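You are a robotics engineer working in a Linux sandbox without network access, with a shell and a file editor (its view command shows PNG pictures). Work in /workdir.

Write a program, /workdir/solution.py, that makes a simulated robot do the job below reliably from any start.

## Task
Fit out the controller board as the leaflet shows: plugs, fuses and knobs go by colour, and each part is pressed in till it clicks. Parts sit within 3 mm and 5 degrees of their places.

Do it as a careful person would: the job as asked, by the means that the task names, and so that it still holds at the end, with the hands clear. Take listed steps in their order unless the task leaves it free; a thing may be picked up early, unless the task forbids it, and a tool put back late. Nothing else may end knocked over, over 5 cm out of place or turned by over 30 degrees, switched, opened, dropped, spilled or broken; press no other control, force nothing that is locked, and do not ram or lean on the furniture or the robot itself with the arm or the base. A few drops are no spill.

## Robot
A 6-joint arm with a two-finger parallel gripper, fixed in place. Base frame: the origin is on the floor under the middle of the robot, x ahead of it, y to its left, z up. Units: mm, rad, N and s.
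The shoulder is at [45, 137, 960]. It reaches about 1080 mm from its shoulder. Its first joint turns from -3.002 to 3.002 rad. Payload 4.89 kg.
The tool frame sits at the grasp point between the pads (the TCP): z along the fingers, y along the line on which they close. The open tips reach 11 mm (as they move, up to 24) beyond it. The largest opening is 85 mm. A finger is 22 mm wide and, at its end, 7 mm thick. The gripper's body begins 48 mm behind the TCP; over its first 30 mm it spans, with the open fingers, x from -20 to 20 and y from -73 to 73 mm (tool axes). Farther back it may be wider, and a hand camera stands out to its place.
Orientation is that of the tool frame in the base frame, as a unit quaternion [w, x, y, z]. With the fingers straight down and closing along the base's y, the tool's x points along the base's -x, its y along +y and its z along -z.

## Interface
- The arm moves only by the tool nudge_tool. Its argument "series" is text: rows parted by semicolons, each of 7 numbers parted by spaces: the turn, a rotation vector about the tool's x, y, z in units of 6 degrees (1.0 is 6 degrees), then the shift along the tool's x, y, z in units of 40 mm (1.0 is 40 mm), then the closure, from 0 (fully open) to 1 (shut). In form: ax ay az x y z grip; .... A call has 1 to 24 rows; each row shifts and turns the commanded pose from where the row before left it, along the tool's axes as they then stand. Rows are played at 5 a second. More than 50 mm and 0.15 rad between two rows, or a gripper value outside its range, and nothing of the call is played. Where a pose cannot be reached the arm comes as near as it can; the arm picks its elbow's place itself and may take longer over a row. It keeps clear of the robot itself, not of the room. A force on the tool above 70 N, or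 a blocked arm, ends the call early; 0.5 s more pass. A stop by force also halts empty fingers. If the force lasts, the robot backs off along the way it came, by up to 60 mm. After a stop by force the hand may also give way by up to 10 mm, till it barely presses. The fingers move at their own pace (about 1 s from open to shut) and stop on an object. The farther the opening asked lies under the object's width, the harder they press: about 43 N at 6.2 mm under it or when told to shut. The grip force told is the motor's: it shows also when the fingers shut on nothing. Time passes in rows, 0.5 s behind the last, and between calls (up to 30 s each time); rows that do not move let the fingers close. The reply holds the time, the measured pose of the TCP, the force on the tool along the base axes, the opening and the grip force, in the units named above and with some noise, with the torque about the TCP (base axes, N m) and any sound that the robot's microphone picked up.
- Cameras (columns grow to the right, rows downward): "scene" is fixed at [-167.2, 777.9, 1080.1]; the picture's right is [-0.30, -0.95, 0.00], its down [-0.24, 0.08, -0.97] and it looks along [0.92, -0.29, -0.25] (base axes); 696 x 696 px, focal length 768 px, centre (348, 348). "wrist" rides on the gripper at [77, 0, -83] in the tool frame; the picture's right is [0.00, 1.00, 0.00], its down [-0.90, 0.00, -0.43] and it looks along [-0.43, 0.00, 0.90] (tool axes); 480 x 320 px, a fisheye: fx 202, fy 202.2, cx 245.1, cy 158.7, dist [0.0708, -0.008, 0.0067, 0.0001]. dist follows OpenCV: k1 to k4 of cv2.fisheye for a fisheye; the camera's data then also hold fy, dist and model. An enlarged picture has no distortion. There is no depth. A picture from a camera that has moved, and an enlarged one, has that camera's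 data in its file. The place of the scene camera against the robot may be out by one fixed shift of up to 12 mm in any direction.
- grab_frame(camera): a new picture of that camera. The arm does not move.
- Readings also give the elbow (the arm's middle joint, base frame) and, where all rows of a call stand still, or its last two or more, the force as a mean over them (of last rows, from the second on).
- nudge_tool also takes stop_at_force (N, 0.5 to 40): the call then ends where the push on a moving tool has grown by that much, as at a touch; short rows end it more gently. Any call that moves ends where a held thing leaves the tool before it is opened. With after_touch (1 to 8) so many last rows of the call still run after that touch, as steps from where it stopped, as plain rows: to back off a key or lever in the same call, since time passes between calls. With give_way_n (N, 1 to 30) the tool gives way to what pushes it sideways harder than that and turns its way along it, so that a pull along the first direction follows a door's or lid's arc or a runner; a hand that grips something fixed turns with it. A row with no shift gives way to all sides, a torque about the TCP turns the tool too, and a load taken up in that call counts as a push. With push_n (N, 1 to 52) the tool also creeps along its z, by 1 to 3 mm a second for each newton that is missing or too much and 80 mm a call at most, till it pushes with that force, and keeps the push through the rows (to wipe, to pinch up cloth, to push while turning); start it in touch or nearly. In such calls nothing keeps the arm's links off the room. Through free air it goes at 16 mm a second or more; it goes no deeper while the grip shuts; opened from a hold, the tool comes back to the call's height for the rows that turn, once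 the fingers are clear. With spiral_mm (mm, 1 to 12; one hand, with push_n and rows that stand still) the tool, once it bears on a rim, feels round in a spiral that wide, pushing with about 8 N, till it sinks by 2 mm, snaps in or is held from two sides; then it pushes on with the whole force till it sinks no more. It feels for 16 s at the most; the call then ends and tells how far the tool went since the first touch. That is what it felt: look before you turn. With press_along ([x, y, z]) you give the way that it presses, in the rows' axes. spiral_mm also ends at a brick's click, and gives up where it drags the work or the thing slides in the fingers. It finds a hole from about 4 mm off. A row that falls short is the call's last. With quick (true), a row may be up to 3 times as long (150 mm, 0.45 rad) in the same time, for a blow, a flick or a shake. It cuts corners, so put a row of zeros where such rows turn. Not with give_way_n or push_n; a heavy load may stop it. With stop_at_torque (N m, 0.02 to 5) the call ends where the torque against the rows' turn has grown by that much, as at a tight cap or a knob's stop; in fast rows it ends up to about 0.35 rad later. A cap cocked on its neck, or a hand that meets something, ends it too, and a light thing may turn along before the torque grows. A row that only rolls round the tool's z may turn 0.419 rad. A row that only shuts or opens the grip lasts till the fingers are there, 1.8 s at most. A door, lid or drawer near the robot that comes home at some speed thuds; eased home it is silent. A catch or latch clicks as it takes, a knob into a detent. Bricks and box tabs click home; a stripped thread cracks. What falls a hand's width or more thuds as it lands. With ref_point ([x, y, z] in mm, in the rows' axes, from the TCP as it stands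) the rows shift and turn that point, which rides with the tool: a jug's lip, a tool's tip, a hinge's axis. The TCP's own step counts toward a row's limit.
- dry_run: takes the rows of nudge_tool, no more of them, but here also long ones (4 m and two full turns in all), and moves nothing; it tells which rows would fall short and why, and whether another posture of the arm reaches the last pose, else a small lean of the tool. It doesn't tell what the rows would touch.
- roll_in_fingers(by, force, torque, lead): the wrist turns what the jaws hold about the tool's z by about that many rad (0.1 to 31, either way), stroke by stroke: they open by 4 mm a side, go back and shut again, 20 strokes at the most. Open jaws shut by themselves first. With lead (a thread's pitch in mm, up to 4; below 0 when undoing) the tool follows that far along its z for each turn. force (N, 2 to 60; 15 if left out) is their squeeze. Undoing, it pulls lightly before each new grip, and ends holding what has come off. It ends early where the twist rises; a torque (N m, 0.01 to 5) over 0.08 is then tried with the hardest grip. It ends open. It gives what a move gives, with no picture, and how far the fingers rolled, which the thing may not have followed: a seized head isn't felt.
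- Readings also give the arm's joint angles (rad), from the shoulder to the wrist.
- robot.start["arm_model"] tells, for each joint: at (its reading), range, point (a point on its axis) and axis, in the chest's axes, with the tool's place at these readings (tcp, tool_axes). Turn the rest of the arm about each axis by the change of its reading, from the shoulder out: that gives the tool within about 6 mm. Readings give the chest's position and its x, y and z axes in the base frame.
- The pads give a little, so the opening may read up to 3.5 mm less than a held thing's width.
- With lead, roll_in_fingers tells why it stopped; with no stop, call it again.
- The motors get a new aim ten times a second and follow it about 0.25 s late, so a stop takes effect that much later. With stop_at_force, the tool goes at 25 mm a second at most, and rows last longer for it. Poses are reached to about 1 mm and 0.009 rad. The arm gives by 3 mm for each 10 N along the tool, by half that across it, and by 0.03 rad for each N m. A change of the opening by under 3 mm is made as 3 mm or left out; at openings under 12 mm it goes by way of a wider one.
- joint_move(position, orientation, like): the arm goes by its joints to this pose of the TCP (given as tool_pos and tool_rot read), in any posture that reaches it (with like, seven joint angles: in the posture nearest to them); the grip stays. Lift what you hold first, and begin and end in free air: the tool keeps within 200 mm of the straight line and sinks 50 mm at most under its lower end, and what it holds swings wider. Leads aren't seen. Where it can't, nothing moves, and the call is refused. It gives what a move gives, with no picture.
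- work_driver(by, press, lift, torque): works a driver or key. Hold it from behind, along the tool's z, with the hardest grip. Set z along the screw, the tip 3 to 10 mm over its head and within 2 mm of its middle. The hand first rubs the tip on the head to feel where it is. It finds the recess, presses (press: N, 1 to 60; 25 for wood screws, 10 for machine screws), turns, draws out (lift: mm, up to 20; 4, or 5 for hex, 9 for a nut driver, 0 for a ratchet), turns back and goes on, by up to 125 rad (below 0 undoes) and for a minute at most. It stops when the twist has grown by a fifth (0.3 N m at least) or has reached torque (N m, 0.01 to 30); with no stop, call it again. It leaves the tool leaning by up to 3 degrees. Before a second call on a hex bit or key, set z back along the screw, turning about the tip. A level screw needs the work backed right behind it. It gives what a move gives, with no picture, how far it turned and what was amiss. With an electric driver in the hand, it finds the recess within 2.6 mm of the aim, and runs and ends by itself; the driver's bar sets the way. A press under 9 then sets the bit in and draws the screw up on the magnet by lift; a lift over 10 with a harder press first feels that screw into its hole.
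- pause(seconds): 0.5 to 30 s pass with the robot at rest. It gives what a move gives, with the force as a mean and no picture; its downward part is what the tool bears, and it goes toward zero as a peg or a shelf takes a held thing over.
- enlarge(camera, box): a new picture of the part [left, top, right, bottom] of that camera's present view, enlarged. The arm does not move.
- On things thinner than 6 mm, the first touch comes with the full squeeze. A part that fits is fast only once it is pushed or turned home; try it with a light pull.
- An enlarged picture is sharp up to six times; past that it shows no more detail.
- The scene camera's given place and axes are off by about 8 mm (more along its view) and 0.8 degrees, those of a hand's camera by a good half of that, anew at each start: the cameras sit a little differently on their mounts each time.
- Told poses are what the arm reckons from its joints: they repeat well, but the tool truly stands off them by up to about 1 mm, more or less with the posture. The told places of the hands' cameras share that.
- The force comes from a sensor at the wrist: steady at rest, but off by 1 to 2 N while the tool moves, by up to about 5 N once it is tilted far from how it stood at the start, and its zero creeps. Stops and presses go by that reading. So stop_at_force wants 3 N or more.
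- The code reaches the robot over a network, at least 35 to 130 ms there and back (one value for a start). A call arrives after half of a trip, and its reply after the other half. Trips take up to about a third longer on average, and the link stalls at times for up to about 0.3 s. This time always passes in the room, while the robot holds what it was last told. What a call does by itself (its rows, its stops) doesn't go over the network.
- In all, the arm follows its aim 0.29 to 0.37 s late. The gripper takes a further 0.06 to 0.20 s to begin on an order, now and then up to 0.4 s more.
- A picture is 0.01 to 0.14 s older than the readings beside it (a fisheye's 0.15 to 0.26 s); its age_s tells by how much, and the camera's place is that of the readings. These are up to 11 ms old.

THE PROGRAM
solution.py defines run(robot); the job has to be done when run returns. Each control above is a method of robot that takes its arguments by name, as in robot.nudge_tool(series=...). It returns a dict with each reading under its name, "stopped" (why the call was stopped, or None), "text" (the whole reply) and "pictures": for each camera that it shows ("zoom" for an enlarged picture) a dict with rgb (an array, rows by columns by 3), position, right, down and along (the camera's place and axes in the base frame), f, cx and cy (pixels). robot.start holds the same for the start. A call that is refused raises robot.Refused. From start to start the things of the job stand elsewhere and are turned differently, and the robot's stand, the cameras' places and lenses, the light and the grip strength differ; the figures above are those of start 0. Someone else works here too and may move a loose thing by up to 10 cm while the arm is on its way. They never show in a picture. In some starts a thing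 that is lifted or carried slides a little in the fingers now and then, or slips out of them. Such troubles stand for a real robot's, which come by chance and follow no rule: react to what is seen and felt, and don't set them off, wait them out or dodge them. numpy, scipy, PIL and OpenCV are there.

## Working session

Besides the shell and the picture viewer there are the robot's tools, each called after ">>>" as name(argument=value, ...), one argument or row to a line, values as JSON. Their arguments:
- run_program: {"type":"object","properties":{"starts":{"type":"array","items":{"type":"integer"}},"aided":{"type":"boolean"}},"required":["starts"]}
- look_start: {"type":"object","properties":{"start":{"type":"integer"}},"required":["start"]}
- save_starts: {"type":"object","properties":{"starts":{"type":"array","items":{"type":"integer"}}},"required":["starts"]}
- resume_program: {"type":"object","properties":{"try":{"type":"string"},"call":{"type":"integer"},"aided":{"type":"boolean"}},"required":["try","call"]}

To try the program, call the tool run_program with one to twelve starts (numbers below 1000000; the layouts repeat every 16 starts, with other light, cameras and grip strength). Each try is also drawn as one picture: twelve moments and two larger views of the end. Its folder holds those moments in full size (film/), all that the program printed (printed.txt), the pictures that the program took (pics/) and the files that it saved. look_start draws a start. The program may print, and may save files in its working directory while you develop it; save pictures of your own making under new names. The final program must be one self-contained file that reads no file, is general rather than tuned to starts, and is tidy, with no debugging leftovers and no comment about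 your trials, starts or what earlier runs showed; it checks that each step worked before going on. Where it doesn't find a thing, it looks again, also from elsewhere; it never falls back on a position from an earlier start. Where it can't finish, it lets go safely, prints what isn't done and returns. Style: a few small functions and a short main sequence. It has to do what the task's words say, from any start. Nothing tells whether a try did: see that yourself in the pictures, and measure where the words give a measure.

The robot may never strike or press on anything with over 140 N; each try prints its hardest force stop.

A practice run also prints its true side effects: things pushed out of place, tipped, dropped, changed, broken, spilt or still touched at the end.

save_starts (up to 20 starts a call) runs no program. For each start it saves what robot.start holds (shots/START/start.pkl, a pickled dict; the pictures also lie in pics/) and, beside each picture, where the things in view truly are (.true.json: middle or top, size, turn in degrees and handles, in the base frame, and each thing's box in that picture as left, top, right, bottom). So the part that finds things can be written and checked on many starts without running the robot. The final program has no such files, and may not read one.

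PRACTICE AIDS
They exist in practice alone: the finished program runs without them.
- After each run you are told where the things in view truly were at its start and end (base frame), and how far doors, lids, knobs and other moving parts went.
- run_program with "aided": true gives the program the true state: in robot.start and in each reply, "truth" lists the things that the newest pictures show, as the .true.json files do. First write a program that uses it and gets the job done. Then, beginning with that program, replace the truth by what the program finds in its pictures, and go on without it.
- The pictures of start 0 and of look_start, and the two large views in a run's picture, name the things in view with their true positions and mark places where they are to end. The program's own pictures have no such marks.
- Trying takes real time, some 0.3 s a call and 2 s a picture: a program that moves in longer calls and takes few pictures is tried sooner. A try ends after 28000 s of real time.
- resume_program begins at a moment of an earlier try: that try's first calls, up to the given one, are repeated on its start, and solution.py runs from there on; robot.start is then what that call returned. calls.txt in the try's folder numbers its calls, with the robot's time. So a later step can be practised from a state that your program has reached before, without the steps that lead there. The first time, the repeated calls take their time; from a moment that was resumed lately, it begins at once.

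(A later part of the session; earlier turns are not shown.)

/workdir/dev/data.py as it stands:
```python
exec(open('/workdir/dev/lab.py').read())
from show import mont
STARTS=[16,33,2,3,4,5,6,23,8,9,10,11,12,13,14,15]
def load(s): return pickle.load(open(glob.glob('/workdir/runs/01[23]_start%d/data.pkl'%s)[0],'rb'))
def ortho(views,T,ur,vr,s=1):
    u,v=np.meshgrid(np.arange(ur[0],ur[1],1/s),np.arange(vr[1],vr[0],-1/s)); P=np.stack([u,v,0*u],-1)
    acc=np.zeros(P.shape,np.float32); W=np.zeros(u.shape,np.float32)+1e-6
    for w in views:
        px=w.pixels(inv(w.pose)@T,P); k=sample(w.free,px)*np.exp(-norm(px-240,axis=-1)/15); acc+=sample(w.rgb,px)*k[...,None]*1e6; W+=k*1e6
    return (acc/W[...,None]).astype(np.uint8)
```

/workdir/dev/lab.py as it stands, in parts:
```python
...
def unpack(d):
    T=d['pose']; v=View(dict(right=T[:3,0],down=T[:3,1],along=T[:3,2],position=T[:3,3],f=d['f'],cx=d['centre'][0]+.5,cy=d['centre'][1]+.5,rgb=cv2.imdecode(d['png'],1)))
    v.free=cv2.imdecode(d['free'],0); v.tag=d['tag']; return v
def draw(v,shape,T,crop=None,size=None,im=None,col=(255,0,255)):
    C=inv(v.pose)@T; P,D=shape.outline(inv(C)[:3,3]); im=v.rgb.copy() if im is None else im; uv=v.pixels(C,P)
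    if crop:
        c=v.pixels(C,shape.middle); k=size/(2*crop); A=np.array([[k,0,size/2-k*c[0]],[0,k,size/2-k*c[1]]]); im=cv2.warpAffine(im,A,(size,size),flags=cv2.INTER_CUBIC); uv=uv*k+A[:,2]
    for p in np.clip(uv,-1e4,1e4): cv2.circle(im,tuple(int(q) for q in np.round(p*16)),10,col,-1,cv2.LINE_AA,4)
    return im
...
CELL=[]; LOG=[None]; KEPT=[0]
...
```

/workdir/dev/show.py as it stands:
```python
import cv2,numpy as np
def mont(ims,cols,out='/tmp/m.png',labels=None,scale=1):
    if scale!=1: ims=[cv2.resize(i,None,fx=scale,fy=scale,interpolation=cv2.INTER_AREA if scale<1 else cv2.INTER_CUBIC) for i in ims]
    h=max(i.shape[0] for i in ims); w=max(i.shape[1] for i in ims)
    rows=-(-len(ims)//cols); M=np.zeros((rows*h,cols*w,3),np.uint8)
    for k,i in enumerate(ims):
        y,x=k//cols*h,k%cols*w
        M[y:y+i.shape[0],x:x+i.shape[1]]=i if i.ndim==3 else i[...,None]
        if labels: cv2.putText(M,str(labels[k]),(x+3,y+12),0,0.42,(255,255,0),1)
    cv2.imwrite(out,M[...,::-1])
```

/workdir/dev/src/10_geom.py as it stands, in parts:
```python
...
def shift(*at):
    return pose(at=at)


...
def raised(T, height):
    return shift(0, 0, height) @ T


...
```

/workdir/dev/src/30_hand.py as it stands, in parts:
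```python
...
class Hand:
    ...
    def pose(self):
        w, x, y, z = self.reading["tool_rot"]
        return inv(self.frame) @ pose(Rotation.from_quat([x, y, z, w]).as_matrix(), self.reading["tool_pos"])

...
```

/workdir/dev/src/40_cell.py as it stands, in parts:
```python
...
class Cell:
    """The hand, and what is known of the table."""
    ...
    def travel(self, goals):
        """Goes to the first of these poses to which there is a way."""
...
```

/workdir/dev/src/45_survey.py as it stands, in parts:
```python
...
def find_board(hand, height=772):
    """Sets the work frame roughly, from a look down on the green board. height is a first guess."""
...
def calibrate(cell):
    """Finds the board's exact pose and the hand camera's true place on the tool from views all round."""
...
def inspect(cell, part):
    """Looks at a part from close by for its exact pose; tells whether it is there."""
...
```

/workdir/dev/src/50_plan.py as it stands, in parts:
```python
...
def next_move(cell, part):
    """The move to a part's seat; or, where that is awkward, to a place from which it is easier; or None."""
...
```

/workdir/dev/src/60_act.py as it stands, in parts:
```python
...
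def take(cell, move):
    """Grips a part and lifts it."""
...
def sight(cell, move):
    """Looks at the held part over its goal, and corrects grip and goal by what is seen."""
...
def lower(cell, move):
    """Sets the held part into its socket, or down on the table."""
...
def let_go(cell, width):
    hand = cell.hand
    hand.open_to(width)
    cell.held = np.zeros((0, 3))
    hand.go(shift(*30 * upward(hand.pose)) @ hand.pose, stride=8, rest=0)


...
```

View /workdir/runs/014_start4/film.png

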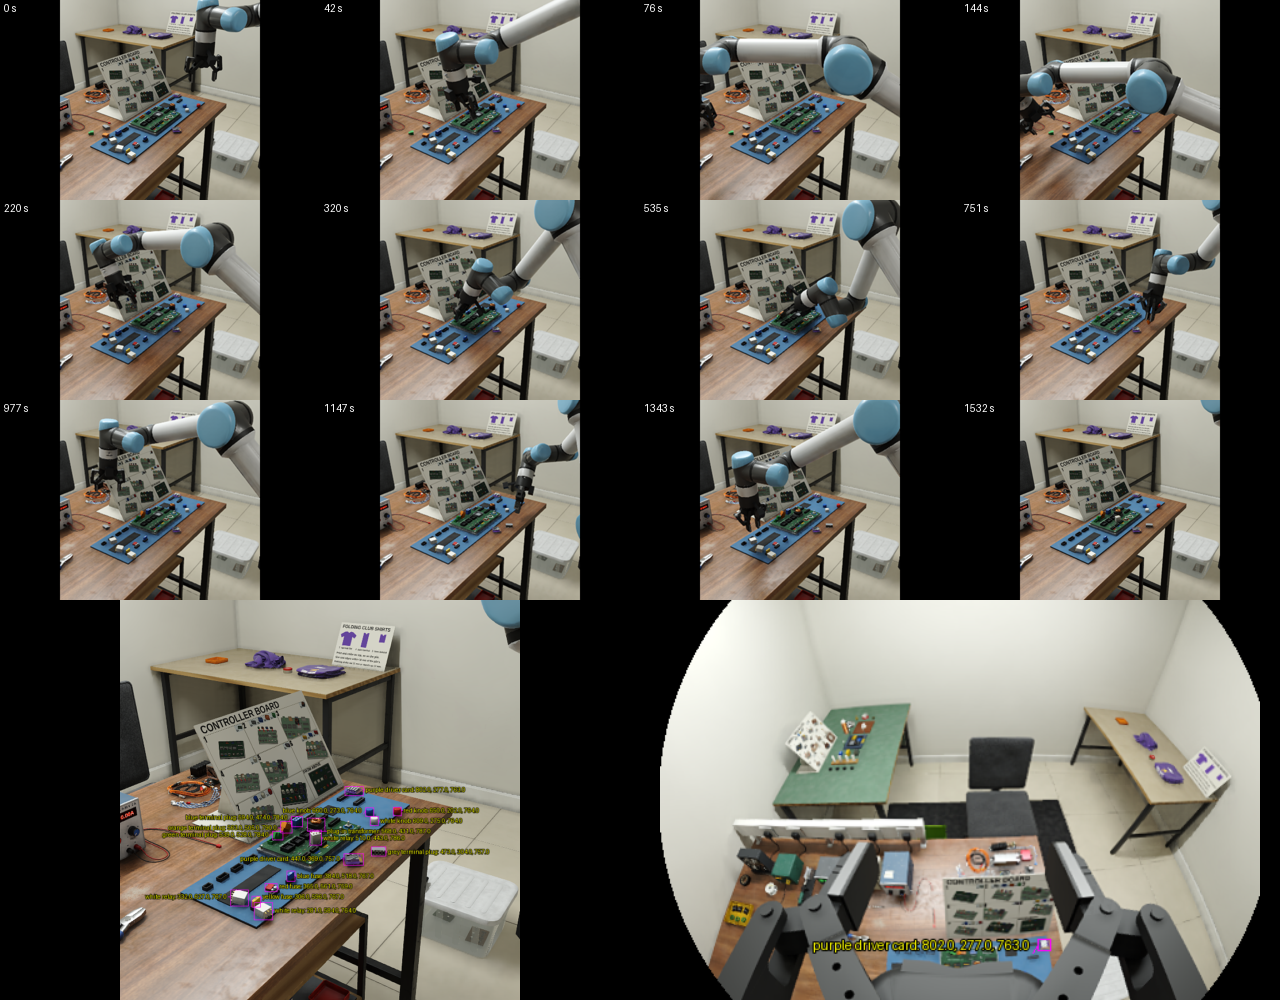

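```bash
cd /workdir/dev; export OMP_NUM_THREADS=1; cat > kv.py <<'E'
exec(open('data.py').read())
K=kit(); run=glob.glob('/workdir/runs/'+sys.argv[1])[0]; ims=[];lab=[]
size=int(os.environ.get('S',380)); crop=int(os.environ.get('C',190))
for n in sys.argv[2:]:
    k=pickle.load(open(run+'/k%03d.pkl'%int(n.rstrip('r')),'rb'))
    for d in k['views']:
        v=unpack(d); v.rgb=(np.sqrt(v.rgb/255.)*255).astype(np.uint8)
        if k['T'] is None or n.endswith('r'): ims.append(cv2.resize(v.rgb,(size,size),interpolation=cv2.INTER_AREA))
        elif k['part'] is None: ims.append(cv2.resize(draw(v,BOARD,k['T']),(size,size),interpolation=cv2.INTER_AREA))
        else: ims.append(draw(v,K[k['part']].shape,k['T'],crop,size))
        lab.append(n+' '+k['tag'])
mont(ims,min(len(ims),1520//size),labels=lab)
E
grep keep ../runs/014_start4/log.txt | awk '{printf "%s:%s:%s ",$1,$3,$4}'
```

```text
101.5:1:survey0 144.2:2:inspect 159.6:3:before 173.7:4:hand 173.7:5:board 177.3:6:rim 223.9:7:inspect 234.1:8:before 245.2:9:hand 267.8:10:inspect 284.0:11:before 298.5:12:hand 298.5:13:board 302.6:14:rim 348.8:15:inspect 416.6:16:survey1 459.0:17:inspect 466.4:18:before 489.3:19:inspect 500.1:20:before 514.0:21:hand 514.0:22:board 517.1:23:rim 570.4:24:inspect 641.4:25:survey2 683.0:26:inspect 695.8:27:before 707.3:28:hand 735.3:29:inspect 743.7:30:before 753.9:31:hand 753.9:32:board 757.9:33:rim 794.8:34:inspect 802.3:35:before 817.7:36:hand 817.7:37:board 821.7:38:rim 857.4:39:inspect 864.6:40:before 874.6:41:hand 874.6:42:board 878.3:43:rim 915.3:44:inspect 982.8:45:survey3 1025.7:46:inspect 1037.1:47:before 1050.8:48:hand 1050.8:49:board 1054.6:50:rim 1105.5:51:inspect 1112.7:52:before 1124.9:53:hand 1147.5:54:inspect 1157.9:55:before 1172.1:56:hand 1172.1:57:board 1175.8:58:rim 1230.2:59:inspect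 1237.4:60:before 1249.0:61:hand 1269.8:62:inspect 1279.8:63:before 1289.6:64:hand 1289.6:65:board 1293.4:66:rim 1334.5:67:inspect 1348.2:68:before 1360.8:69:hand 1360.8:70:board 1364.8:71:rim 
```

```bash
cd /workdir/dev; python3 kv.py 014_start4 4 5 6 31 32 33r 34 43r 64 66r
```

```text
(no output)
```

View /tmp/m.png

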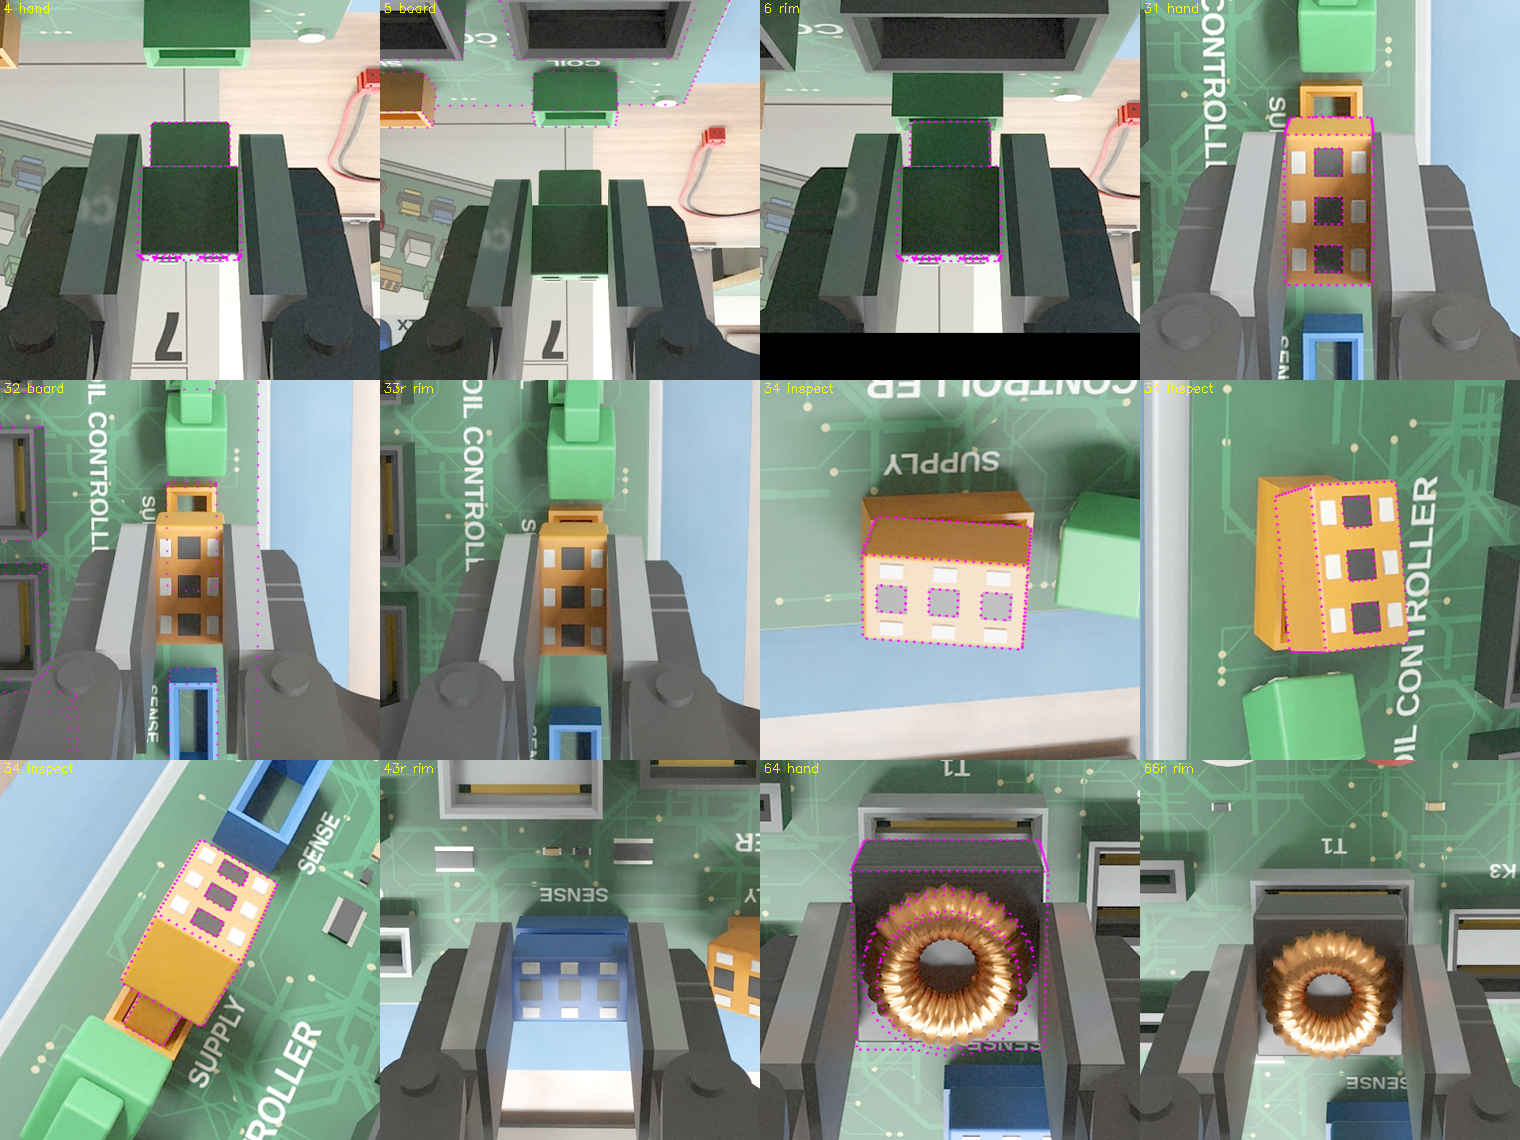

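```bash
cd /workdir/dev; cat > xbase.py <<'E'
exec(open('/workdir/dev/lab.py').read())
IDX=[0,1,2,3,5,6,7,10,11,12,4,8,9,13,14,15]
C={**pickle.load(open('/workdir/dev/close0.pkl','rb')),**pickle.load(open('/workdir/dev/close1.pkl','rb'))}
STARTS=[16,33,2,3,4,5,6,23,8,9,10,11,12,13,14,15]
def begin(robot):
    s=int(os.getcwd().split('start')[-1]); cell=Cell(robot); CELL.append(cell)
    find_board(cell.hand); calibrate(cell)
    for i in range(16): cell.parts[IDX[i]].pose=C[STARTS[s%16],i][0]
    cell.map(); return cell,s
def get(cell,part):
    while True:
        assert inspect(cell,part); move=next_move(cell,part); take(cell,move)
        print('move',move.cost,move.fits,move.width,(move.goal@move.grip)[:3,2],(move.goal@move.grip)[2,0])
        if move.fits: return move
        lower(cell,move); let_go(cell,move.width+LOOSER); cell.map()
E
cat > ../solution.py <<'E'
exec(open('/workdir/dev/xbase.py').read())
def run(robot):
    cell,s=begin(robot); h=cell.hand
    part=cell.parts[{4:2,20:0,36:4,52:10,68:11,84:9,100:13,116:5}[s]]
    move=get(cell,part); cell.travel([raised(move.goal,18)@move.grip]); goal=raised(sight(cell,move)@move.grip,-2)
    rim={plug:8,transformer:6,relay:6,card:8,fuse:6.8,knob:10}[part.kind]; out=[]
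    for y in (0,.7,-.7,1.4,-1.4):
        for x in (0,.7,-.7,1.4,-1.4,2.4):
            h.go(shift(x,y,rim+4)@goal,stride=3,rest=3); F0=inv(h.frame)[:3,:3]@h.reading['mean force']; p0=h.pose[:3,3]-goal[:3,3]
            h.go(shift(x,y,rim-2.5)@goal,stride=1.5,rest=3); F=inv(h.frame)[:3,:3]@h.reading['mean force']-F0
            out.append((x,y,*p0,*(h.pose[:3,3]-goal[:3,3]),*F)); 
            h.go(raised(h.pose,9),stride=3,rest=0)
    np.save('probe.npy',np.array(out))
    cell.travel([raised(move.goal,18)@move.grip]); sight(cell,move)
E
```

```text
(no output)
```

>>> run_program(
  starts=[4,20,36,52,68,84,100,116],
)

```text
start 4: the program ran to its end; ended at 236 s after 126 calls; force stops 0; side effects: ctl plug blue is still touched; picture: runs/015_start4/film.png
truly, at the start (base frame, mm): green terminal plug middle [489.0, 742.0, 757.0], turned 1.0 degrees; orange terminal plug middle [449.0, 679.0, 763.0], turned -126.0 degrees; blue terminal plug middle [452.0, 625.0, 768.0], turned -45.0 degrees; grey terminal plug middle [528.0, 676.0, 757.0], turned -150.0 degrees; white relay middle [332.0, 628.0, 767.0], turned -21.0 degrees; white relay middle [281.0, 584.0, 764.0], turned 130.0 degrees; white relay middle [398.0, 649.0, 764.0], turned -160.0 degrees; red fuse middle [365.0, 561.0, 759.0], turned 147.0 degrees; blue fuse middle [384.0, 518.0, 767.0], turned -45.0 degrees; yellow fuse middle [306.0, 596.0, 767.0], turned -45.0 degrees; plug-in transformer middle [650.0, 342.0, 770.0], turned -19.0 degrees; purple driver card middle [802.0, 277.0, 763.0], turned 136.0 degrees; purple driver card middle [447.0, 369.0, 757.0], turned 174.0 degrees; red knob middle [650.0, 202.0, 764.0], turned 39.0 degrees; white knob middle [609.0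, 275.0, 764.0], turned 38.0 degrees; blue knob middle [660.0, 273.0, 764.0], turned 100.0 degrees
truly, at the end (base frame, mm): green terminal plug middle [489.0, 742.0, 757.0], turned 1.0 degrees; orange terminal plug middle [449.0, 679.0, 763.0], turned -126.0 degrees; blue terminal plug middle [594.0, 473.0, 804.0], turned -45.0 degrees; grey terminal plug middle [528.0, 676.0, 757.0], turned -150.0 degrees; white relay middle [332.0, 628.0, 767.0], turned -22.0 degrees; white relay middle [281.0, 584.0, 764.0], turned 130.0 degrees; white relay middle [398.0, 649.0, 764.0], turned -160.0 degrees; red fuse middle [365.0, 561.0, 759.0], turned 147.0 degrees; blue fuse middle [384.0, 519.0, 767.0], turned -45.0 degrees; yellow fuse middle [306.0, 596.0, 767.0], turned -45.0 degrees; plug-in transformer middle [650.0, 343.0, 770.0], turned -19.0 degrees; purple driver card middle [802.0, 277.0, 763.0], turned 136.0 degrees; purple driver card middle [447.0, 369.0, 757.0], turned 174.0 degrees; red knob middle [650.0, 202.0, 764.0], turned 39.0 degrees; white knob middle [609.0, 275.0, 764.0], turned 38.0 degrees; blue knob middle [660.0, 273.0, 764.0], turned 100.0 degrees
move 0.18446901418152978 True 24 [-0.   -0.26 -0.96] 0.2634541942817639

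start 20: the program ran to its end; ended at 243 s after 128 calls; force stops 0; side effects: ctl plug green is still touched; picture: runs/015_start20/film.png
truly, at the start (base frame, mm): green terminal plug middle [489.0, 742.0, 757.0], turned 1.0 degrees; orange terminal plug middle [450.0, 678.0, 763.0], turned -126.0 degrees; blue terminal plug middle [453.0, 625.0, 768.0], turned -45.0 degrees; grey terminal plug middle [528.0, 676.0, 757.0], turned -150.0 degrees; white relay middle [333.0, 628.0, 767.0], turned -21.0 degrees; white relay middle [281.0, 584.0, 764.0], turned 130.0 degrees; white relay middle [398.0, 649.0, 764.0], turned -160.0 degrees; red fuse middle [365.0, 561.0, 759.0], turned 147.0 degrees; blue fuse middle [384.0, 518.0, 767.0], turned -45.0 degrees; yellow fuse middle [306.0, 596.0, 767.0], turned -45.0 degrees; plug-in transformer middle [651.0, 342.0, 770.0], turned -19.0 degrees; purple driver card middle [802.0, 277.0, 763.0], turned 136.0 degrees; purple driver card middle [447.0, 369.0, 757.0], turned 174.0 degrees; red knob middle [650.0, 202.0, 764.0], turned 39.0 degrees; white knob middle [609.0, 275.0, 764.0], turned 38.0 degrees; blue knob middle [660.0, 273.0, 764.0], turned 100.0 degrees
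truly, at the end (base frame, mm): green terminal plug middle [527.0, 541.0, 805.0], turned 135.0 degrees; orange terminal plug middle [450.0, 678.0, 763.0], turned -126.0 degrees; blue terminal plug middle [453.0, 625.0, 768.0], turned -45.0 degrees; grey terminal plug middle [528.0, 676.0, 757.0], turned -150.0 degrees; white relay middle [332.0, 627.0, 767.0], turned -22.0 degrees; white relay middle [281.0, 584.0, 764.0], turned 130.0 degrees; white relay middle [398.0, 649.0, 764.0], turned -160.0 degrees; red fuse middle [365.0, 561.0, 759.0], turned 147.0 degrees; blue fuse middle [384.0, 518.0, 767.0], turned -45.0 degrees; yellow fuse middle [306.0, 596.0, 767.0], turned -45.0 degrees; plug-in transformer middle [651.0, 342.0, 770.0], turned -19.0 degrees; purple driver card middle [802.0, 277.0, 763.0], turned 136.0 degrees; purple driver card middle [447.0, 369.0, 757.0], turned 174.0 degrees; controller board middle [544.0, 445.0, 772.0], turned -45.0 degrees; blue work board middle [544.0, 445.0, 757.0], turned -45.0 degrees; supply lead plug middle [570.0, 661.0, 753.0], turned -45.0 degrees
move 0.5809136742142943 True 16 [ 0.    0.71 -0.71] -0.7073163781120947

start 36: the program ran to its end; ended at 226 s after 125 calls; force stops 0; side effects: ctl transformer is still touched; picture: runs/015_start36/film.png
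truly, at the start (base frame, mm): green terminal plug middle [489.0, 742.0, 757.0], turned 1.0 degrees; orange terminal plug middle [450.0, 678.0, 763.0], turned -126.0 degrees; blue terminal plug middle [453.0, 625.0, 768.0], turned -45.0 degrees; grey terminal plug middle [528.0, 676.0, 757.0], turned -150.0 degrees; white relay middle [333.0, 628.0, 767.0], turned -21.0 degrees; white relay middle [281.0, 584.0, 764.0], turned 130.0 degrees; white relay middle [398.0, 649.0, 764.0], turned -160.0 degrees; red fuse middle [365.0, 561.0, 759.0], turned 147.0 degrees; blue fuse middle [384.0, 518.0, 767.0], turned -45.0 degrees; yellow fuse middle [306.0, 596.0, 767.0], turned -45.0 degrees; plug-in transformer middle [651.0, 342.0, 770.0], turned -19.0 degrees; purple driver card middle [802.0, 277.0, 763.0], turned 136.0 degrees; purple driver card middle [447.0, 369.0, 757.0], turned 174.0 degrees; red knob middle [650.0, 202.0, 764.0], turned 39.0 degrees; white knob middle [609.0, 275.0, 764.0], turned 38.0 degrees; blue knob middle [660.0, 273.0, 764.0], turned 100.0 degrees
truly, at the end (base frame, mm): green terminal plug middle [489.0, 742.0, 757.0], turned 1.0 degrees; orange terminal plug middle [449.0, 677.0, 763.0], turned -126.0 degrees; blue terminal plug middle [452.0, 624.0, 768.0], turned -45.0 degrees; grey terminal plug middle [528.0, 676.0, 757.0], turned -150.0 degrees; white relay middle [331.0, 627.0, 767.0], turned -22.0 degrees; white relay middle [280.0, 583.0, 764.0], turned 130.0 degrees; white relay middle [397.0, 648.0, 764.0], turned -160.0 degrees; red fuse middle [364.0, 560.0, 759.0], turned 147.0 degrees; blue fuse middle [383.0, 517.0, 767.0], turned -45.0 degrees; yellow fuse middle [305.0, 595.0, 767.0], turned -45.0 degrees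; plug-in transformer middle [563.0, 423.0, 796.0], turned 44.0 degrees; purple driver card middle [801.0, 276.0, 763.0], turned 136.0 degrees; purple driver card middle [447.0, 369.0, 757.0], turned 174.0 degrees; red knob middle [649.0, 200.0, 764.0], turned 39.0 degrees; white knob middle [608.0, 274.0, 764.0], turned 38.0 degrees; blue knob middle [659.0, 272.0, 764.0], turned 100.0 degrees
move 0.17864822010977086 True 30 [-0.   -0.18 -0.98] 0.17873861551768216

start 52: the program ran to its end; ended at 233 s after 125 calls; force stops 0; side effects: ctl fuse red is still touched; picture: runs/015_start52/film.png
truly, at the start (base frame, mm): green terminal plug middle [489.0, 742.0, 757.0], turned 1.0 degrees; orange terminal plug middle [450.0, 678.0, 763.0], turned -126.0 degrees; blue terminal plug middle [453.0, 625.0, 768.0], turned -45.0 degrees; grey terminal plug middle [528.0, 676.0, 757.0], turned -150.0 degrees; white relay middle [333.0, 628.0, 767.0], turned -21.0 degrees; white relay middle [281.0, 584.0, 764.0], turned 130.0 degrees; white relay middle [398.0, 649.0, 764.0], turned -160.0 degrees; red fuse middle [365.0, 561.0, 759.0], turned 147.0 degrees; blue fuse middle [384.0, 518.0, 767.0], turned -45.0 degrees; yellow fuse middle [306.0, 596.0, 767.0], turned -45.0 degrees; plug-in transformer middle [651.0, 342.0, 770.0], turned -19.0 degrees; purple driver card middle [802.0, 277.0, 763.0], turned 136.0 degrees; purple driver card middle [447.0, 369.0, 757.0], turned 174.0 degrees; red knob middle [650.0, 202.0, 764.0], turned 39.0 degrees; white knob middle [609.0, 275.0, 764.0], turned 38.0 degrees; blue knob middle [660.0, 273.0, 764.0], turned 100.0 degrees
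truly, at the end (base frame, mm): green terminal plug middle [489.0, 742.0, 757.0], turned 1.0 degrees; orange terminal plug middle [450.0, 678.0, 763.0], turned -126.0 degrees; blue terminal plug middle [453.0, 625.0, 768.0], turned -45.0 degrees; grey terminal plug middle [528.0, 676.0, 757.0], turned -150.0 degrees; white relay middle [332.0, 628.0, 767.0], turned -22.0 degrees; white relay middle [281.0, 584.0, 764.0], turned 130.0 degrees; white relay middle [398.0, 649.0, 764.0], turned -160.0 degrees; red fuse middle [447.0, 473.0, 803.0], turned 134.0 degrees; blue fuse middle [384.0, 518.0, 767.0], turned -45.0 degrees; yellow fuse middle [306.0, 596.0, 767.0], turned -45.0 degrees; plug-in transformer middle [651.0, 342.0, 770.0], turned -19.0 degrees; purple driver card middle [802.0, 277.0, 763.0], turned 136.0 degrees; purple driver card middle [447.0, 369.0, 757.0], turned 174.0 degrees; red knob middle [650.0, 202.0, 764.0], turned 39.0 degrees; white knob middle [609.0, 275.0, 764.0], turned 38.0 degrees; blue knob middle [660.0, 273.0, 764.0], turned 100.0 degrees
move 1.4436158965314068 True 19 [ 0.    0.82 -0.58] -0.8170082566692263

start 68: the program ran to its end; ended at 229 s after 125 calls; force stops 0; side effects: ctl fuse blue is still touched; picture: runs/015_start68/film.png
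truly, at the start (base frame, mm): green terminal plug middle [489.0, 742.0, 757.0], turned 1.0 degrees; orange terminal plug middle [450.0, 678.0, 763.0], turned -126.0 degrees; blue terminal plug middle [453.0, 625.0, 768.0], turned -45.0 degrees; grey terminal plug middle [528.0, 676.0, 757.0], turned -150.0 degrees; white relay middle [333.0, 628.0, 767.0], turned -21.0 degrees; white relay middle [281.0, 584.0, 764.0], turned 130.0 degrees; white relay middle [398.0, 649.0, 764.0], turned -160.0 degrees; red fuse middle [365.0, 561.0, 759.0], turned 147.0 degrees; blue fuse middle [384.0, 518.0, 767.0], turned -45.0 degrees; yellow fuse middle [306.0, 596.0, 767.0], turned -45.0 degrees; plug-in transformer middle [651.0, 342.0, 770.0], turned -19.0 degrees; purple driver card middle [802.0, 277.0, 763.0], turned 136.0 degrees; purple driver card middle [447.0, 369.0, 757.0], turned 174.0 degrees; red knob middle [650.0, 202.0, 764.0], turned 39.0 degrees; white knob middle [609.0, 275.0, 764.0], turned 38.0 degrees; blue knob middle [660.0, 273.0, 764.0], turned 100.0 degrees
truly, at the end (base frame, mm): green terminal plug middle [489.0, 742.0, 757.0], turned 1.0 degrees; orange terminal plug middle [450.0, 678.0, 763.0], turned -126.0 degrees; blue terminal plug middle [453.0, 625.0, 768.0], turned -45.0 degrees; grey terminal plug middle [528.0, 676.0, 757.0], turned -150.0 degrees; white relay middle [332.0, 627.0, 767.0], turned -22.0 degrees; white relay middle [281.0, 584.0, 764.0], turned 130.0 degrees; white relay middle [398.0, 649.0, 764.0], turned -160.0 degrees; red fuse middle [365.0, 561.0, 759.0], turned 147.0 degrees; blue fuse middle [470.0, 451.0, 803.0], turned -45.0 degrees; yellow fuse middle [306.0, 596.0, 767.0], turned -45.0 degrees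; plug-in transformer middle [651.0, 342.0, 770.0], turned -19.0 degrees; purple driver card middle [802.0, 277.0, 763.0], turned 136.0 degrees; purple driver card middle [447.0, 369.0, 757.0], turned 174.0 degrees; red knob middle [650.0, 201.0, 764.0], turned 39.0 degrees; white knob middle [609.0, 275.0, 764.0], turned 38.0 degrees; blue knob middle [660.0, 273.0, 764.0], turned 100.0 degrees
move 0.20171582006610614 True 6 [-0.26  0.   -0.97] 0.26180245445233047

start 84: the program ran to its end; ended at 286 s after 148 calls; force stops 0; side effects: ctl card2 is still touched; picture: runs/015_start84/film.png
truly, at the start (base frame, mm): green terminal plug middle [489.0, 742.0, 757.0], turned 1.0 degrees; orange terminal plug middle [449.0, 679.0, 763.0], turned -126.0 degrees; blue terminal plug middle [452.0, 625.0, 768.0], turned -45.0 degrees; grey terminal plug middle [528.0, 676.0, 757.0], turned -150.0 degrees; white relay middle [332.0, 628.0, 767.0], turned -21.0 degrees; white relay middle [281.0, 584.0, 764.0], turned 130.0 degrees; white relay middle [398.0, 649.0, 764.0], turned -160.0 degrees; red fuse middle [365.0, 561.0, 759.0], turned 147.0 degrees; blue fuse middle [384.0, 518.0, 767.0], turned -45.0 degrees; yellow fuse middle [306.0, 596.0, 767.0], turned -45.0 degrees; plug-in transformer middle [650.0, 342.0, 770.0], turned -19.0 degrees; purple driver card middle [802.0, 277.0, 763.0], turned 136.0 degrees; purple driver card middle [447.0, 369.0, 757.0], turned 174.0 degrees; red knob middle [650.0, 202.0, 764.0], turned 39.0 degrees; white knob middle [609.0, 275.0, 764.0], turned 38.0 degrees; blue knob middle [660.0, 273.0, 764.0], turned 100.0 degrees
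truly, at the end (base frame, mm): green terminal plug middle [489.0, 742.0, 757.0], turned 1.0 degrees; orange terminal plug middle [449.0, 679.0, 763.0], turned -126.0 degrees; blue terminal plug middle [452.0, 625.0, 768.0], turned -45.0 degrees; grey terminal plug middle [528.0, 676.0, 757.0], turned -150.0 degrees; white relay middle [332.0, 628.0, 767.0], turned -22.0 degrees; white relay middle [281.0, 584.0, 764.0], turned 130.0 degrees; white relay middle [398.0, 649.0, 764.0], turned -160.0 degrees; red fuse middle [365.0, 561.0, 759.0], turned 147.0 degrees; blue fuse middle [384.0, 518.0, 767.0], turned -45.0 degrees; yellow fuse middle [306.0, 596.0, 767.0], turned -45.0 degrees; plug-in transformer middle [650.0, 342.0, 770.0], turned -19.0 degrees; purple driver card middle [802.0, 277.0, 763.0], turned 136.0 degrees; purple driver card middle [593.0, 381.0, 813.0], turned 135.0 degrees; red knob middle [650.0, 202.0, 764.0], turned 39.0 degrees; white knob middle [609.0, 275.0, 764.0], turned 38.0 degrees; blue knob middle [660.0, 273.0, 764.0], turned 100.0 degrees
move 0.3785557507752806 False 42 [-0. -0. -1.] 0.0027940312905650176
move 0.4468171759244403 True 42 [ 0.    0.91 -0.42] 0.9064129972658889

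start 100: the program ran to its end; ended at 236 s after 125 calls; force stops 0; side effects: ctl knob red is still touched; picture: runs/015_start100/film.png
truly, at the start (base frame, mm): green terminal plug middle [489.0, 742.0, 757.0], turned 1.0 degrees; orange terminal plug middle [450.0, 678.0, 763.0], turned -126.0 degrees; blue terminal plug middle [453.0, 625.0, 768.0], turned -45.0 degrees; grey terminal plug middle [528.0, 676.0, 757.0], turned -150.0 degrees; white relay middle [333.0, 628.0, 767.0], turned -21.0 degrees; white relay middle [281.0, 584.0, 764.0], turned 130.0 degrees; white relay middle [398.0, 649.0, 764.0], turned -160.0 degrees; red fuse middle [365.0, 561.0, 759.0], turned 147.0 degrees; blue fuse middle [384.0, 518.0, 767.0], turned -45.0 degrees; yellow fuse middle [306.0, 596.0, 767.0], turned -45.0 degrees; plug-in transformer middle [651.0, 342.0, 770.0], turned -19.0 degrees; purple driver card middle [802.0, 277.0, 763.0], turned 136.0 degrees; purple driver card middle [447.0, 369.0, 757.0], turned 174.0 degrees; red knob middle [650.0, 202.0, 764.0], turned 39.0 degrees; white knob middle [609.0, 275.0, 764.0], turned 38.0 degrees; blue knob middle [660.0, 273.0, 764.0], turned 100.0 degrees
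truly, at the end (base frame, mm): green terminal plug middle [489.0, 742.0, 757.0], turned 1.0 degrees; orange terminal plug middle [450.0, 679.0, 763.0], turned -126.0 degrees; blue terminal plug middle [453.0, 625.0, 768.0], turned -45.0 degrees; grey terminal plug middle [528.0, 676.0, 757.0], turned -150.0 degrees; white relay middle [332.0, 628.0, 767.0], turned -21.0 degrees; white relay middle [281.0, 584.0, 764.0], turned 130.0 degrees; white relay middle [398.0, 649.0, 764.0], turned -160.0 degrees; red fuse middle [365.0, 561.0, 759.0], turned 147.0 degrees; blue fuse middle [384.0, 518.0, 767.0], turned -45.0 degrees; yellow fuse middle [306.0, 596.0, 767.0], turned -45.0 degrees; plug-in transformer middle [651.0, 342.0, 770.0], turned -19.0 degrees; purple driver card middle [802.0, 277.0, 763.0], turned 136.0 degrees; purple driver card middle [447.0, 369.0, 757.0], turned 174.0 degrees; red knob middle [520.0, 402.0, 806.0], turned 66.0 degrees; white knob middle [609.0, 275.0, 764.0], turned 38.0 degrees; blue knob middle [661.0, 273.0, 764.0], turned 100.0 degrees
move 0.24974174486974698 True 20 [-0.   -0.26 -0.97] 0.25947012327056423

start 116: the program ran to its end; ended at 238 s after 127 calls; force stops 0; side effects: ctl relay1 is still touched; picture: runs/015_start116/film.png
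truly, at the start (base frame, mm): green terminal plug middle [489.0, 742.0, 757.0], turned 1.0 degrees; orange terminal plug middle [449.0, 679.0, 763.0], turned -126.0 degrees; blue terminal plug middle [452.0, 625.0, 768.0], turned -45.0 degrees; grey terminal plug middle [528.0, 676.0, 757.0], turned -150.0 degrees; white relay middle [332.0, 628.0, 767.0], turned -21.0 degrees; white relay middle [281.0, 584.0, 764.0], turned 130.0 degrees; white relay middle [398.0, 649.0, 764.0], turned -160.0 degrees; red fuse middle [365.0, 561.0, 759.0], turned 147.0 degrees; blue fuse middle [384.0, 518.0, 767.0], turned -45.0 degrees; yellow fuse middle [306.0, 596.0, 767.0], turned -45.0 degrees; plug-in transformer middle [650.0, 342.0, 770.0], turned -19.0 degrees; purple driver card middle [802.0, 277.0, 763.0], turned 136.0 degrees; purple driver card middle [447.0, 369.0, 757.0], turned 174.0 degrees; red knob middle [650.0, 202.0, 764.0], turned 39.0 degrees; white knob middle [609.0, 275.0, 764.0], turned 38.0 degrees; blue knob middle [660.0, 273.0, 764.0], turned 100.0 degrees
truly, at the end (base frame, mm): green terminal plug middle [489.0, 742.0, 757.0], turned 1.0 degrees; orange terminal plug middle [449.0, 679.0, 763.0], turned -126.0 degrees; blue terminal plug middle [452.0, 625.0, 768.0], turned -45.0 degrees; grey terminal plug middle [528.0, 676.0, 757.0], turned -150.0 degrees; white relay middle [540.0, 458.0, 807.0], turned 136.0 degrees; white relay middle [281.0, 584.0, 764.0], turned 130.0 degrees; white relay middle [398.0, 649.0, 764.0], turned -160.0 degrees; red fuse middle [365.0, 561.0, 759.0], turned 147.0 degrees; blue fuse middle [384.0, 518.0, 767.0], turned -45.0 degrees; yellow fuse middle [306.0, 596.0, 767.0], turned -45.0 degrees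; plug-in transformer middle [650.0, 343.0, 770.0], turned -19.0 degrees; purple driver card middle [802.0, 277.0, 763.0], turned 136.0 degrees; purple driver card middle [447.0, 369.0, 757.0], turned 174.0 degrees; red knob middle [650.0, 202.0, 764.0], turned 39.0 degrees; white knob middle [609.0, 275.0, 764.0], turned 38.0 degrees; blue knob middle [660.0, 273.0, 764.0], turned 100.0 degrees
move 0.3561521984007303 True 22 [ 0.    0.87 -0.5 ] 0.8674472466781685
```

```bash
cd /workdir/dev; python3 - <<'E'
import numpy as np
for s,n in {4:'blue plug',20:'green plug',36:'transf',52:'red fuse lean',68:'fuse vert',84:'card',100:'knob',116:'relay'}.items():
    a=np.load('/workdir/runs/015_start%d/probe.npy'%s).reshape(5,6,-1)[[4,2,0,1,3]][:,[4,2,0,1,3,5]]
    print(n,'free err sd',(a[...,2:4]-a[...,:2]).std((0,1)).round(2),'mean',(a[...,2:4]-a[...,:2]).mean((0,1)).round(2))
    for r in a: print(' '.join('%4.1f,%4.1f z%3.1f F%2.0f|'%(c[5],c[6],c[7],c[10]) for c in r))
E
for s in 4 20 36 52 68 84 100 116; do grep "in hand\|board" ../runs/015_start$s/log.txt | grep -v keep | tail -4 | head -3| cut -c8- | tr '\n' ' '; echo; done
```

```text
blue plug free err sd [0.31 0.34] mean [0.06 0.03]
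-1.2,-0.3 z6.6 F 1| -0.7, 0.4 z7.0 F 3| -0.0,-1.2 z7.4 F 3|  1.2,-0.9 z7.5 F 5|  1.7,-1.2 z7.0 F 4|  2.4,-1.9 z7.7 F 5|
-1.0, 0.3 z6.5 F 2| -0.5,-0.2 z6.3 F 3| -0.6,-0.1 z7.4 F 3|  0.5, 0.0 z6.9 F 2|  1.2,-0.2 z6.8 F 3|  1.9, 0.3 z7.1 F 4|
-0.7,-0.5 z6.6 F 6| -1.2,-0.1 z6.9 F 4| -0.0,-0.4 z6.8 F 3|  0.9,-0.3 z6.9 F 3|  1.6,-0.4 z7.1 F 2|  2.5, 0.3 z7.8 F 7|
-2.4, 0.8 z7.7 F 6| -0.6, 0.3 z6.5 F 5| -0.0,-0.1 z6.4 F 2|  0.9, 0.5 z6.8 F 3|  1.4, 0.6 z6.9 F 5|  1.9, 1.2 z7.2 F 4|
-1.5, 0.8 z6.9 F 4| -0.4, 1.1 z7.1 F 2|  0.2, 1.0 z6.5 F 3|  1.2, 1.0 z6.4 F 2|  1.7, 0.8 z6.7 F 3|  2.6, 1.5 z7.6 F 4|
green plug free err sd [0.38 0.37] mean [-0.11  0.03]
-1.3,-0.9 z6.8 F 2| -0.8,-1.0 z6.8 F 3| -0.1,-0.4 z7.0 F 4|  0.6,-1.3 z6.0 F 3|  1.2,-1.1 z6.6 F 3|  2.5,-1.6 z7.7 F 3|
-1.4,-0.9 z7.0 F 4| -0.4,-0.2 z6.8 F 3| -0.3, 0.2 z6.9 F 3|  1.2, 0.2 z7.5 F 4|  1.4,-0.4 z7.5 F 3|  2.6,-0.9 z8.1 F 5|
-1.7,-0.1 z7.8 F 3| -0.8, 0.3 z7.3 F 4|  0.4, 0.5 z6.9 F 3|  1.0, 0.1 z7.3 F 4|  1.6, 0.1 z7.3 F 4|  1.8,-0.1 z7.8 F 4|
-1.2, 0.5 z7.5 F 4| -0.8, 0.3 z6.6 F 5|  0.4, 0.1 z7.0 F 4|  1.4, 0.1 z7.3 F 5|  1.9, 1.0 z7.7 F 4|  2.2, 0.8 z8.0 F 6|
-1.5, 1.5 z7.3 F 3| -0.5, 0.6 z7.6 F 4|  0.7, 1.6 z7.7 F 5|  0.9, 0.6 z7.2 F 4|  1.7, 1.5 z7.2 F 4|  1.4, 1.7 z7.4 F 5|
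transf free err sd [1.28 0.87] mean [-0.06  0.2 ]
-0.0,-1.5 z11.1 F18|  0.4,-0.5 z11.3 F15|  0.6, 1.5 z11.0 F14|  0.8,-0.3 z11.1 F15|  0.3,-1.1 z11.4 F18|  0.3,-1.9 z11.0 F18|
 0.3,-0.7 z11.0 F15|  0.8,-0.2 z11.1 F17|  0.7, 0.5 z11.3 F19|  1.0, 0.0 z11.2 F17|  0.6,-0.4 z11.1 F16|  0.1,-1.1 z11.1 F19|
-1.0, 0.2 z4.9 F 4| -0.9,-0.2 z4.7 F 2| -0.0, 0.2 z4.0 F 2|  0.6, 0.0 z4.1 F 3|  1.0,-0.3 z4.4 F 2|  1.3, 0.7 z4.6 F 4|
 0.1, 1.1 z11.6 F19|  0.1, 1.0 z11.9 F17| -0.4, 0.9 z3.7 F 1|  0.2, 0.9 z12.6 F21|  0.4, 1.1 z11.8 F20|  0.8, 1.0 z11.6 F20|
 0.2, 2.2 z11.0 F16|  0.3, 1.1 z11.3 F17| -0.0,-0.7 z11.0 F18|  0.4, 0.2 z11.3 F17|  0.6, 1.6 z11.1 F18|  0.5, 2.2 z10.9 F18|
red fuse lean free err sd [0.38 0.33] mean [0.1  0.05]
-1.5,-0.8 z6.9 F 7| -0.9,-1.6 z4.8 F 1|  0.3,-1.8 z4.6 F 0|  0.6,-1.4 z5.0 F 1|  1.2,-1.5 z3.7 F-0|  1.9,-1.8 z4.5 F 0|
-1.1,-1.0 z6.9 F 5| -0.2,-0.4 z6.7 F 5| -0.4,-0.4 z6.9 F 5|  0.9,-0.9 z6.6 F 4|  1.7,-0.9 z6.7 F 7|  2.4,-0.4 z6.8 F 7|
-2.3, 0.1 z7.0 F 5| -0.9,-0.1 z6.9 F 7| -0.4, 0.2 z6.9 F 5|  0.8,-0.1 z6.9 F 7|  1.2,-0.1 z6.8 F 7|  2.1,-0.1 z6.5 F 6|
-1.1, 0.3 z6.9 F 5| -0.2, 0.3 z6.6 F 7| -0.2, 0.1 z6.8 F 6| -0.0, 1.4 z6.9 F 5|  1.5, 1.0 z6.5 F 5|  2.3, 0.5 z6.9 F 7|
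-1.6, 1.3 z6.7 F 6| -0.8, 1.5 z6.8 F 5|  0.2, 1.3 z6.6 F 7|  0.6, 0.9 z6.6 F 7|  1.8, 1.3 z6.7 F 7|  2.3, 2.0 z6.6 F 5|
fuse vert free err sd [0.44 0.31] mean [ 0.05 -0.1 ]
-1.1,-0.6 z6.7 F 7| -0.8,-1.4 z6.8 F 6| -0.1,-1.1 z6.7 F 6|  1.2,-1.4 z6.7 F 7|  1.8,-1.1 z6.7 F 7|  2.5,-1.6 z6.7 F 5|
-1.6,-0.4 z6.8 F 5| -0.6,-0.7 z6.9 F 5|  0.5, 1.1 z6.1 F 4|  1.1,-1.0 z6.6 F 5|  1.4,-0.2 z6.6 F 5|  2.1,-0.1 z6.9 F 5|
-1.9,-0.0 z7.0 F 7| -1.0, 0.1 z7.1 F 7|  0.2,-0.3 z7.1 F 7|  0.7, 2.0 z6.3 F 5|  1.1, 0.9 z6.2 F 4|  3.2,-0.3 z7.1 F 7|
-0.8, 1.3 z5.9 F 3| -0.2, 1.7 z6.1 F 3| -0.5, 2.1 z5.9 F 3|  1.1, 2.1 z5.6 F 4|  1.2, 1.0 z5.8 F 3|  1.6, 1.6 z5.8 F 3|
-1.6, 1.3 z6.0 F 2| -1.0, 2.3 z6.1 F 3| -0.3, 2.3 z5.7 F 4|  0.7, 2.0 z6.0 F 4|  1.2, 1.1 z5.5 F 4|  2.6, 2.1 z6.6 F 5|
card free err sd [0.37 0.31] mean [-0.05  0.05]
-0.6,-1.0 z6.2 F 3| -0.5,-1.2 z6.0 F 3|  0.0,-1.0 z5.9 F 2|  1.5,-1.9 z6.1 F 3|  1.5,-1.0 z6.1 F 3|  2.0,-1.3 z6.7 F 3|
-1.5,-0.9 z6.6 F 3| -1.0,-0.7 z5.9 F 4| -0.1,-0.2 z5.8 F 2|  0.3,-0.5 z6.2 F 2|  1.3,-0.6 z5.9 F 3|  2.4,-0.3 z6.8 F 3|
-1.5, 0.2 z6.4 F 3| -1.4, 0.1 z6.4 F 3|  0.1,-0.4 z6.0 F 3|  1.1,-0.1 z6.2 F 3|  1.1, 0.0 z6.2 F 3|  1.9,-0.2 z6.6 F 3|
-1.4, 0.2 z6.6 F 4| -0.3, 0.4 z6.0 F 2|  0.2, 0.5 z6.0 F 3|  0.2, 0.7 z6.4 F 3|  1.7, 0.8 z6.5 F 2|  2.4, 0.0 z7.1 F 4|
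-1.7, 1.0 z6.5 F 3| -1.0, 1.2 z6.4 F 2| -0.0, 1.0 z6.3 F 3|  0.4, 1.6 z6.0 F 2|  1.8, 1.3 z6.2 F 4|  2.5, 1.0 z7.1 F 5|
knob free err sd [0.38 0.32] mean [ 0.16 -0.09]
-1.0,-1.0 z9.5 F 4| -1.2,-2.0 z10.2 F 9| -0.4,-1.0 z8.5 F 3|  0.7,-1.0 z8.8 F 4|  1.2,-0.5 z8.6 F 4|  2.5,-1.7 z10.3 F 7|
-0.8,-0.5 z8.8 F 5| -0.7,-0.4 z8.7 F 3| -0.0,-0.3 z7.3 F 0|  0.8,-0.6 z8.8 F 4|  0.9,-0.6 z8.7 F 3|  1.8,-0.9 z9.3 F 5|
-1.2, 0.7 z9.2 F 5| -0.4, 0.3 z8.4 F 4| -0.0,-0.2 z6.9 F 1|  0.6,-0.1 z8.0 F 3|  0.9, 0.0 z8.9 F 5|  2.6, 0.2 z10.2 F 8|
-1.2, 0.8 z9.3 F 8| -0.6, 0.5 z8.6 F 2|  0.1, 0.7 z8.5 F 2|  0.4, 0.7 z8.7 F 4|  1.1, 0.7 z9.0 F 6|  1.9, 0.5 z9.5 F 5|
-1.2, 1.1 z9.9 F 5| -0.3, 1.0 z9.1 F 5| -0.2, 1.7 z9.5 F 5|  1.1, 2.2 z10.3 F 6|  1.4, 1.2 z9.5 F 5|  2.7, 2.0 z10.2 F 8|
relay free err sd [0.32 0.37] mean [0.05 0.07]
-0.1,-0.8 z6.1 F 5| -0.1,-0.6 z6.2 F 4| -0.4,-1.3 z4.8 F 2|  0.1,-0.6 z5.8 F 5|  1.4,-1.7 z4.9 F 5|  2.4,-1.4 z5.6 F 6|
-0.1,-0.5 z6.2 F 6| -0.6,-0.5 z6.3 F 5| -0.1,-0.0 z6.3 F 6|  0.0,-0.3 z6.1 F 7|  0.4,-0.2 z5.5 F 4|  2.7,-1.4 z5.9 F 4|
-0.3,-0.3 z6.3 F 7|  0.1,-0.1 z6.2 F 6|  0.0,-0.0 z6.1 F 6|  0.1,-0.1 z6.1 F 8|  0.4,-0.2 z6.5 F 5|  2.2, 0.2 z6.0 F 4|
-0.4, 0.3 z6.3 F 6| -0.3, 0.5 z5.5 F 4|  0.0,-0.1 z6.3 F 7| -0.1,-0.1 z6.3 F 5|  1.7, 0.1 z5.5 F 5|  2.2, 1.1 z5.8 F 5|
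-1.4, 1.1 z4.7 F 3|  0.2, 0.1 z6.1 F 5|  0.0,-0.0 z6.4 F 6|  0.2,-0.1 z6.4 F 6|  1.2, 1.3 z4.7 F 4|  2.8, 1.0 z5.5 F 4|
in hand 0.84 [-0.04  0.2  -0.22 -1.5   0.21 -0.1 ] board 0.95 [-0.33  0.27  0.12] in hand 0.88 [-0.21 -0.9  -0.45 -2.83  0.07 -0.03] 
in hand 0.71 [-0.45 -0.52  0.42 -0.6   0.02  0.02] board 0.84 [ 0.19 -0.15 -0.17] in hand 0.55 [ 0.14 -0.3   0.01 -0.9  -0.24 -0.05] 
in hand 0.9 [-0.58  0.47 -0.3   1.93  0.28  0.3 ] board 0.85 [-0.43 -0.16  0.05] in hand 0.28 [ 0.47 -0.35  0.42  0.75 -0.2  -0.25] 
in hand 0.95 [-1.2  -0.05  0.7   0.19  0.81  0.04] board 0.68 [ 0.28 -0.51 -0.25] in hand 1.0 [ 0.61 -0.22 -0.1  -0.15 -0.64  0.03] 
in hand 0.56 [-0.11 -0.   -0.06 -0.    1.06  0.01] board 0.6 [0.27 0.48 0.08] in hand 0.63 [-0.32 -0.   -0.14 -0.01  0.8   0.01] 
in hand 0.78 [-0.69 -1.05 -0.12 -2.    0.23 -0.02] board 0.85 [-0.33  0.21  0.08] in hand 0.53 [-0.45  0.64 -0.51  0.59 -0.15  0.02] 
in hand 0.66 [ 0.12 -0.51 -0.2  -0.27  0.16  0.02] board 0.8 [0.27 0.17 0.09] in hand 0.72 [ 0.26  0.01 -0.16  0.15  0.09 -0.01] 
in hand 0.94 [-0.08  0.03 -0.3  -0.28  0.1  -0.01] board 0.89 [-0.38  0.62  0.05] in hand 1.0 [-0.03 -0.81  0.15 -1.33  0.14  0.17] 
```

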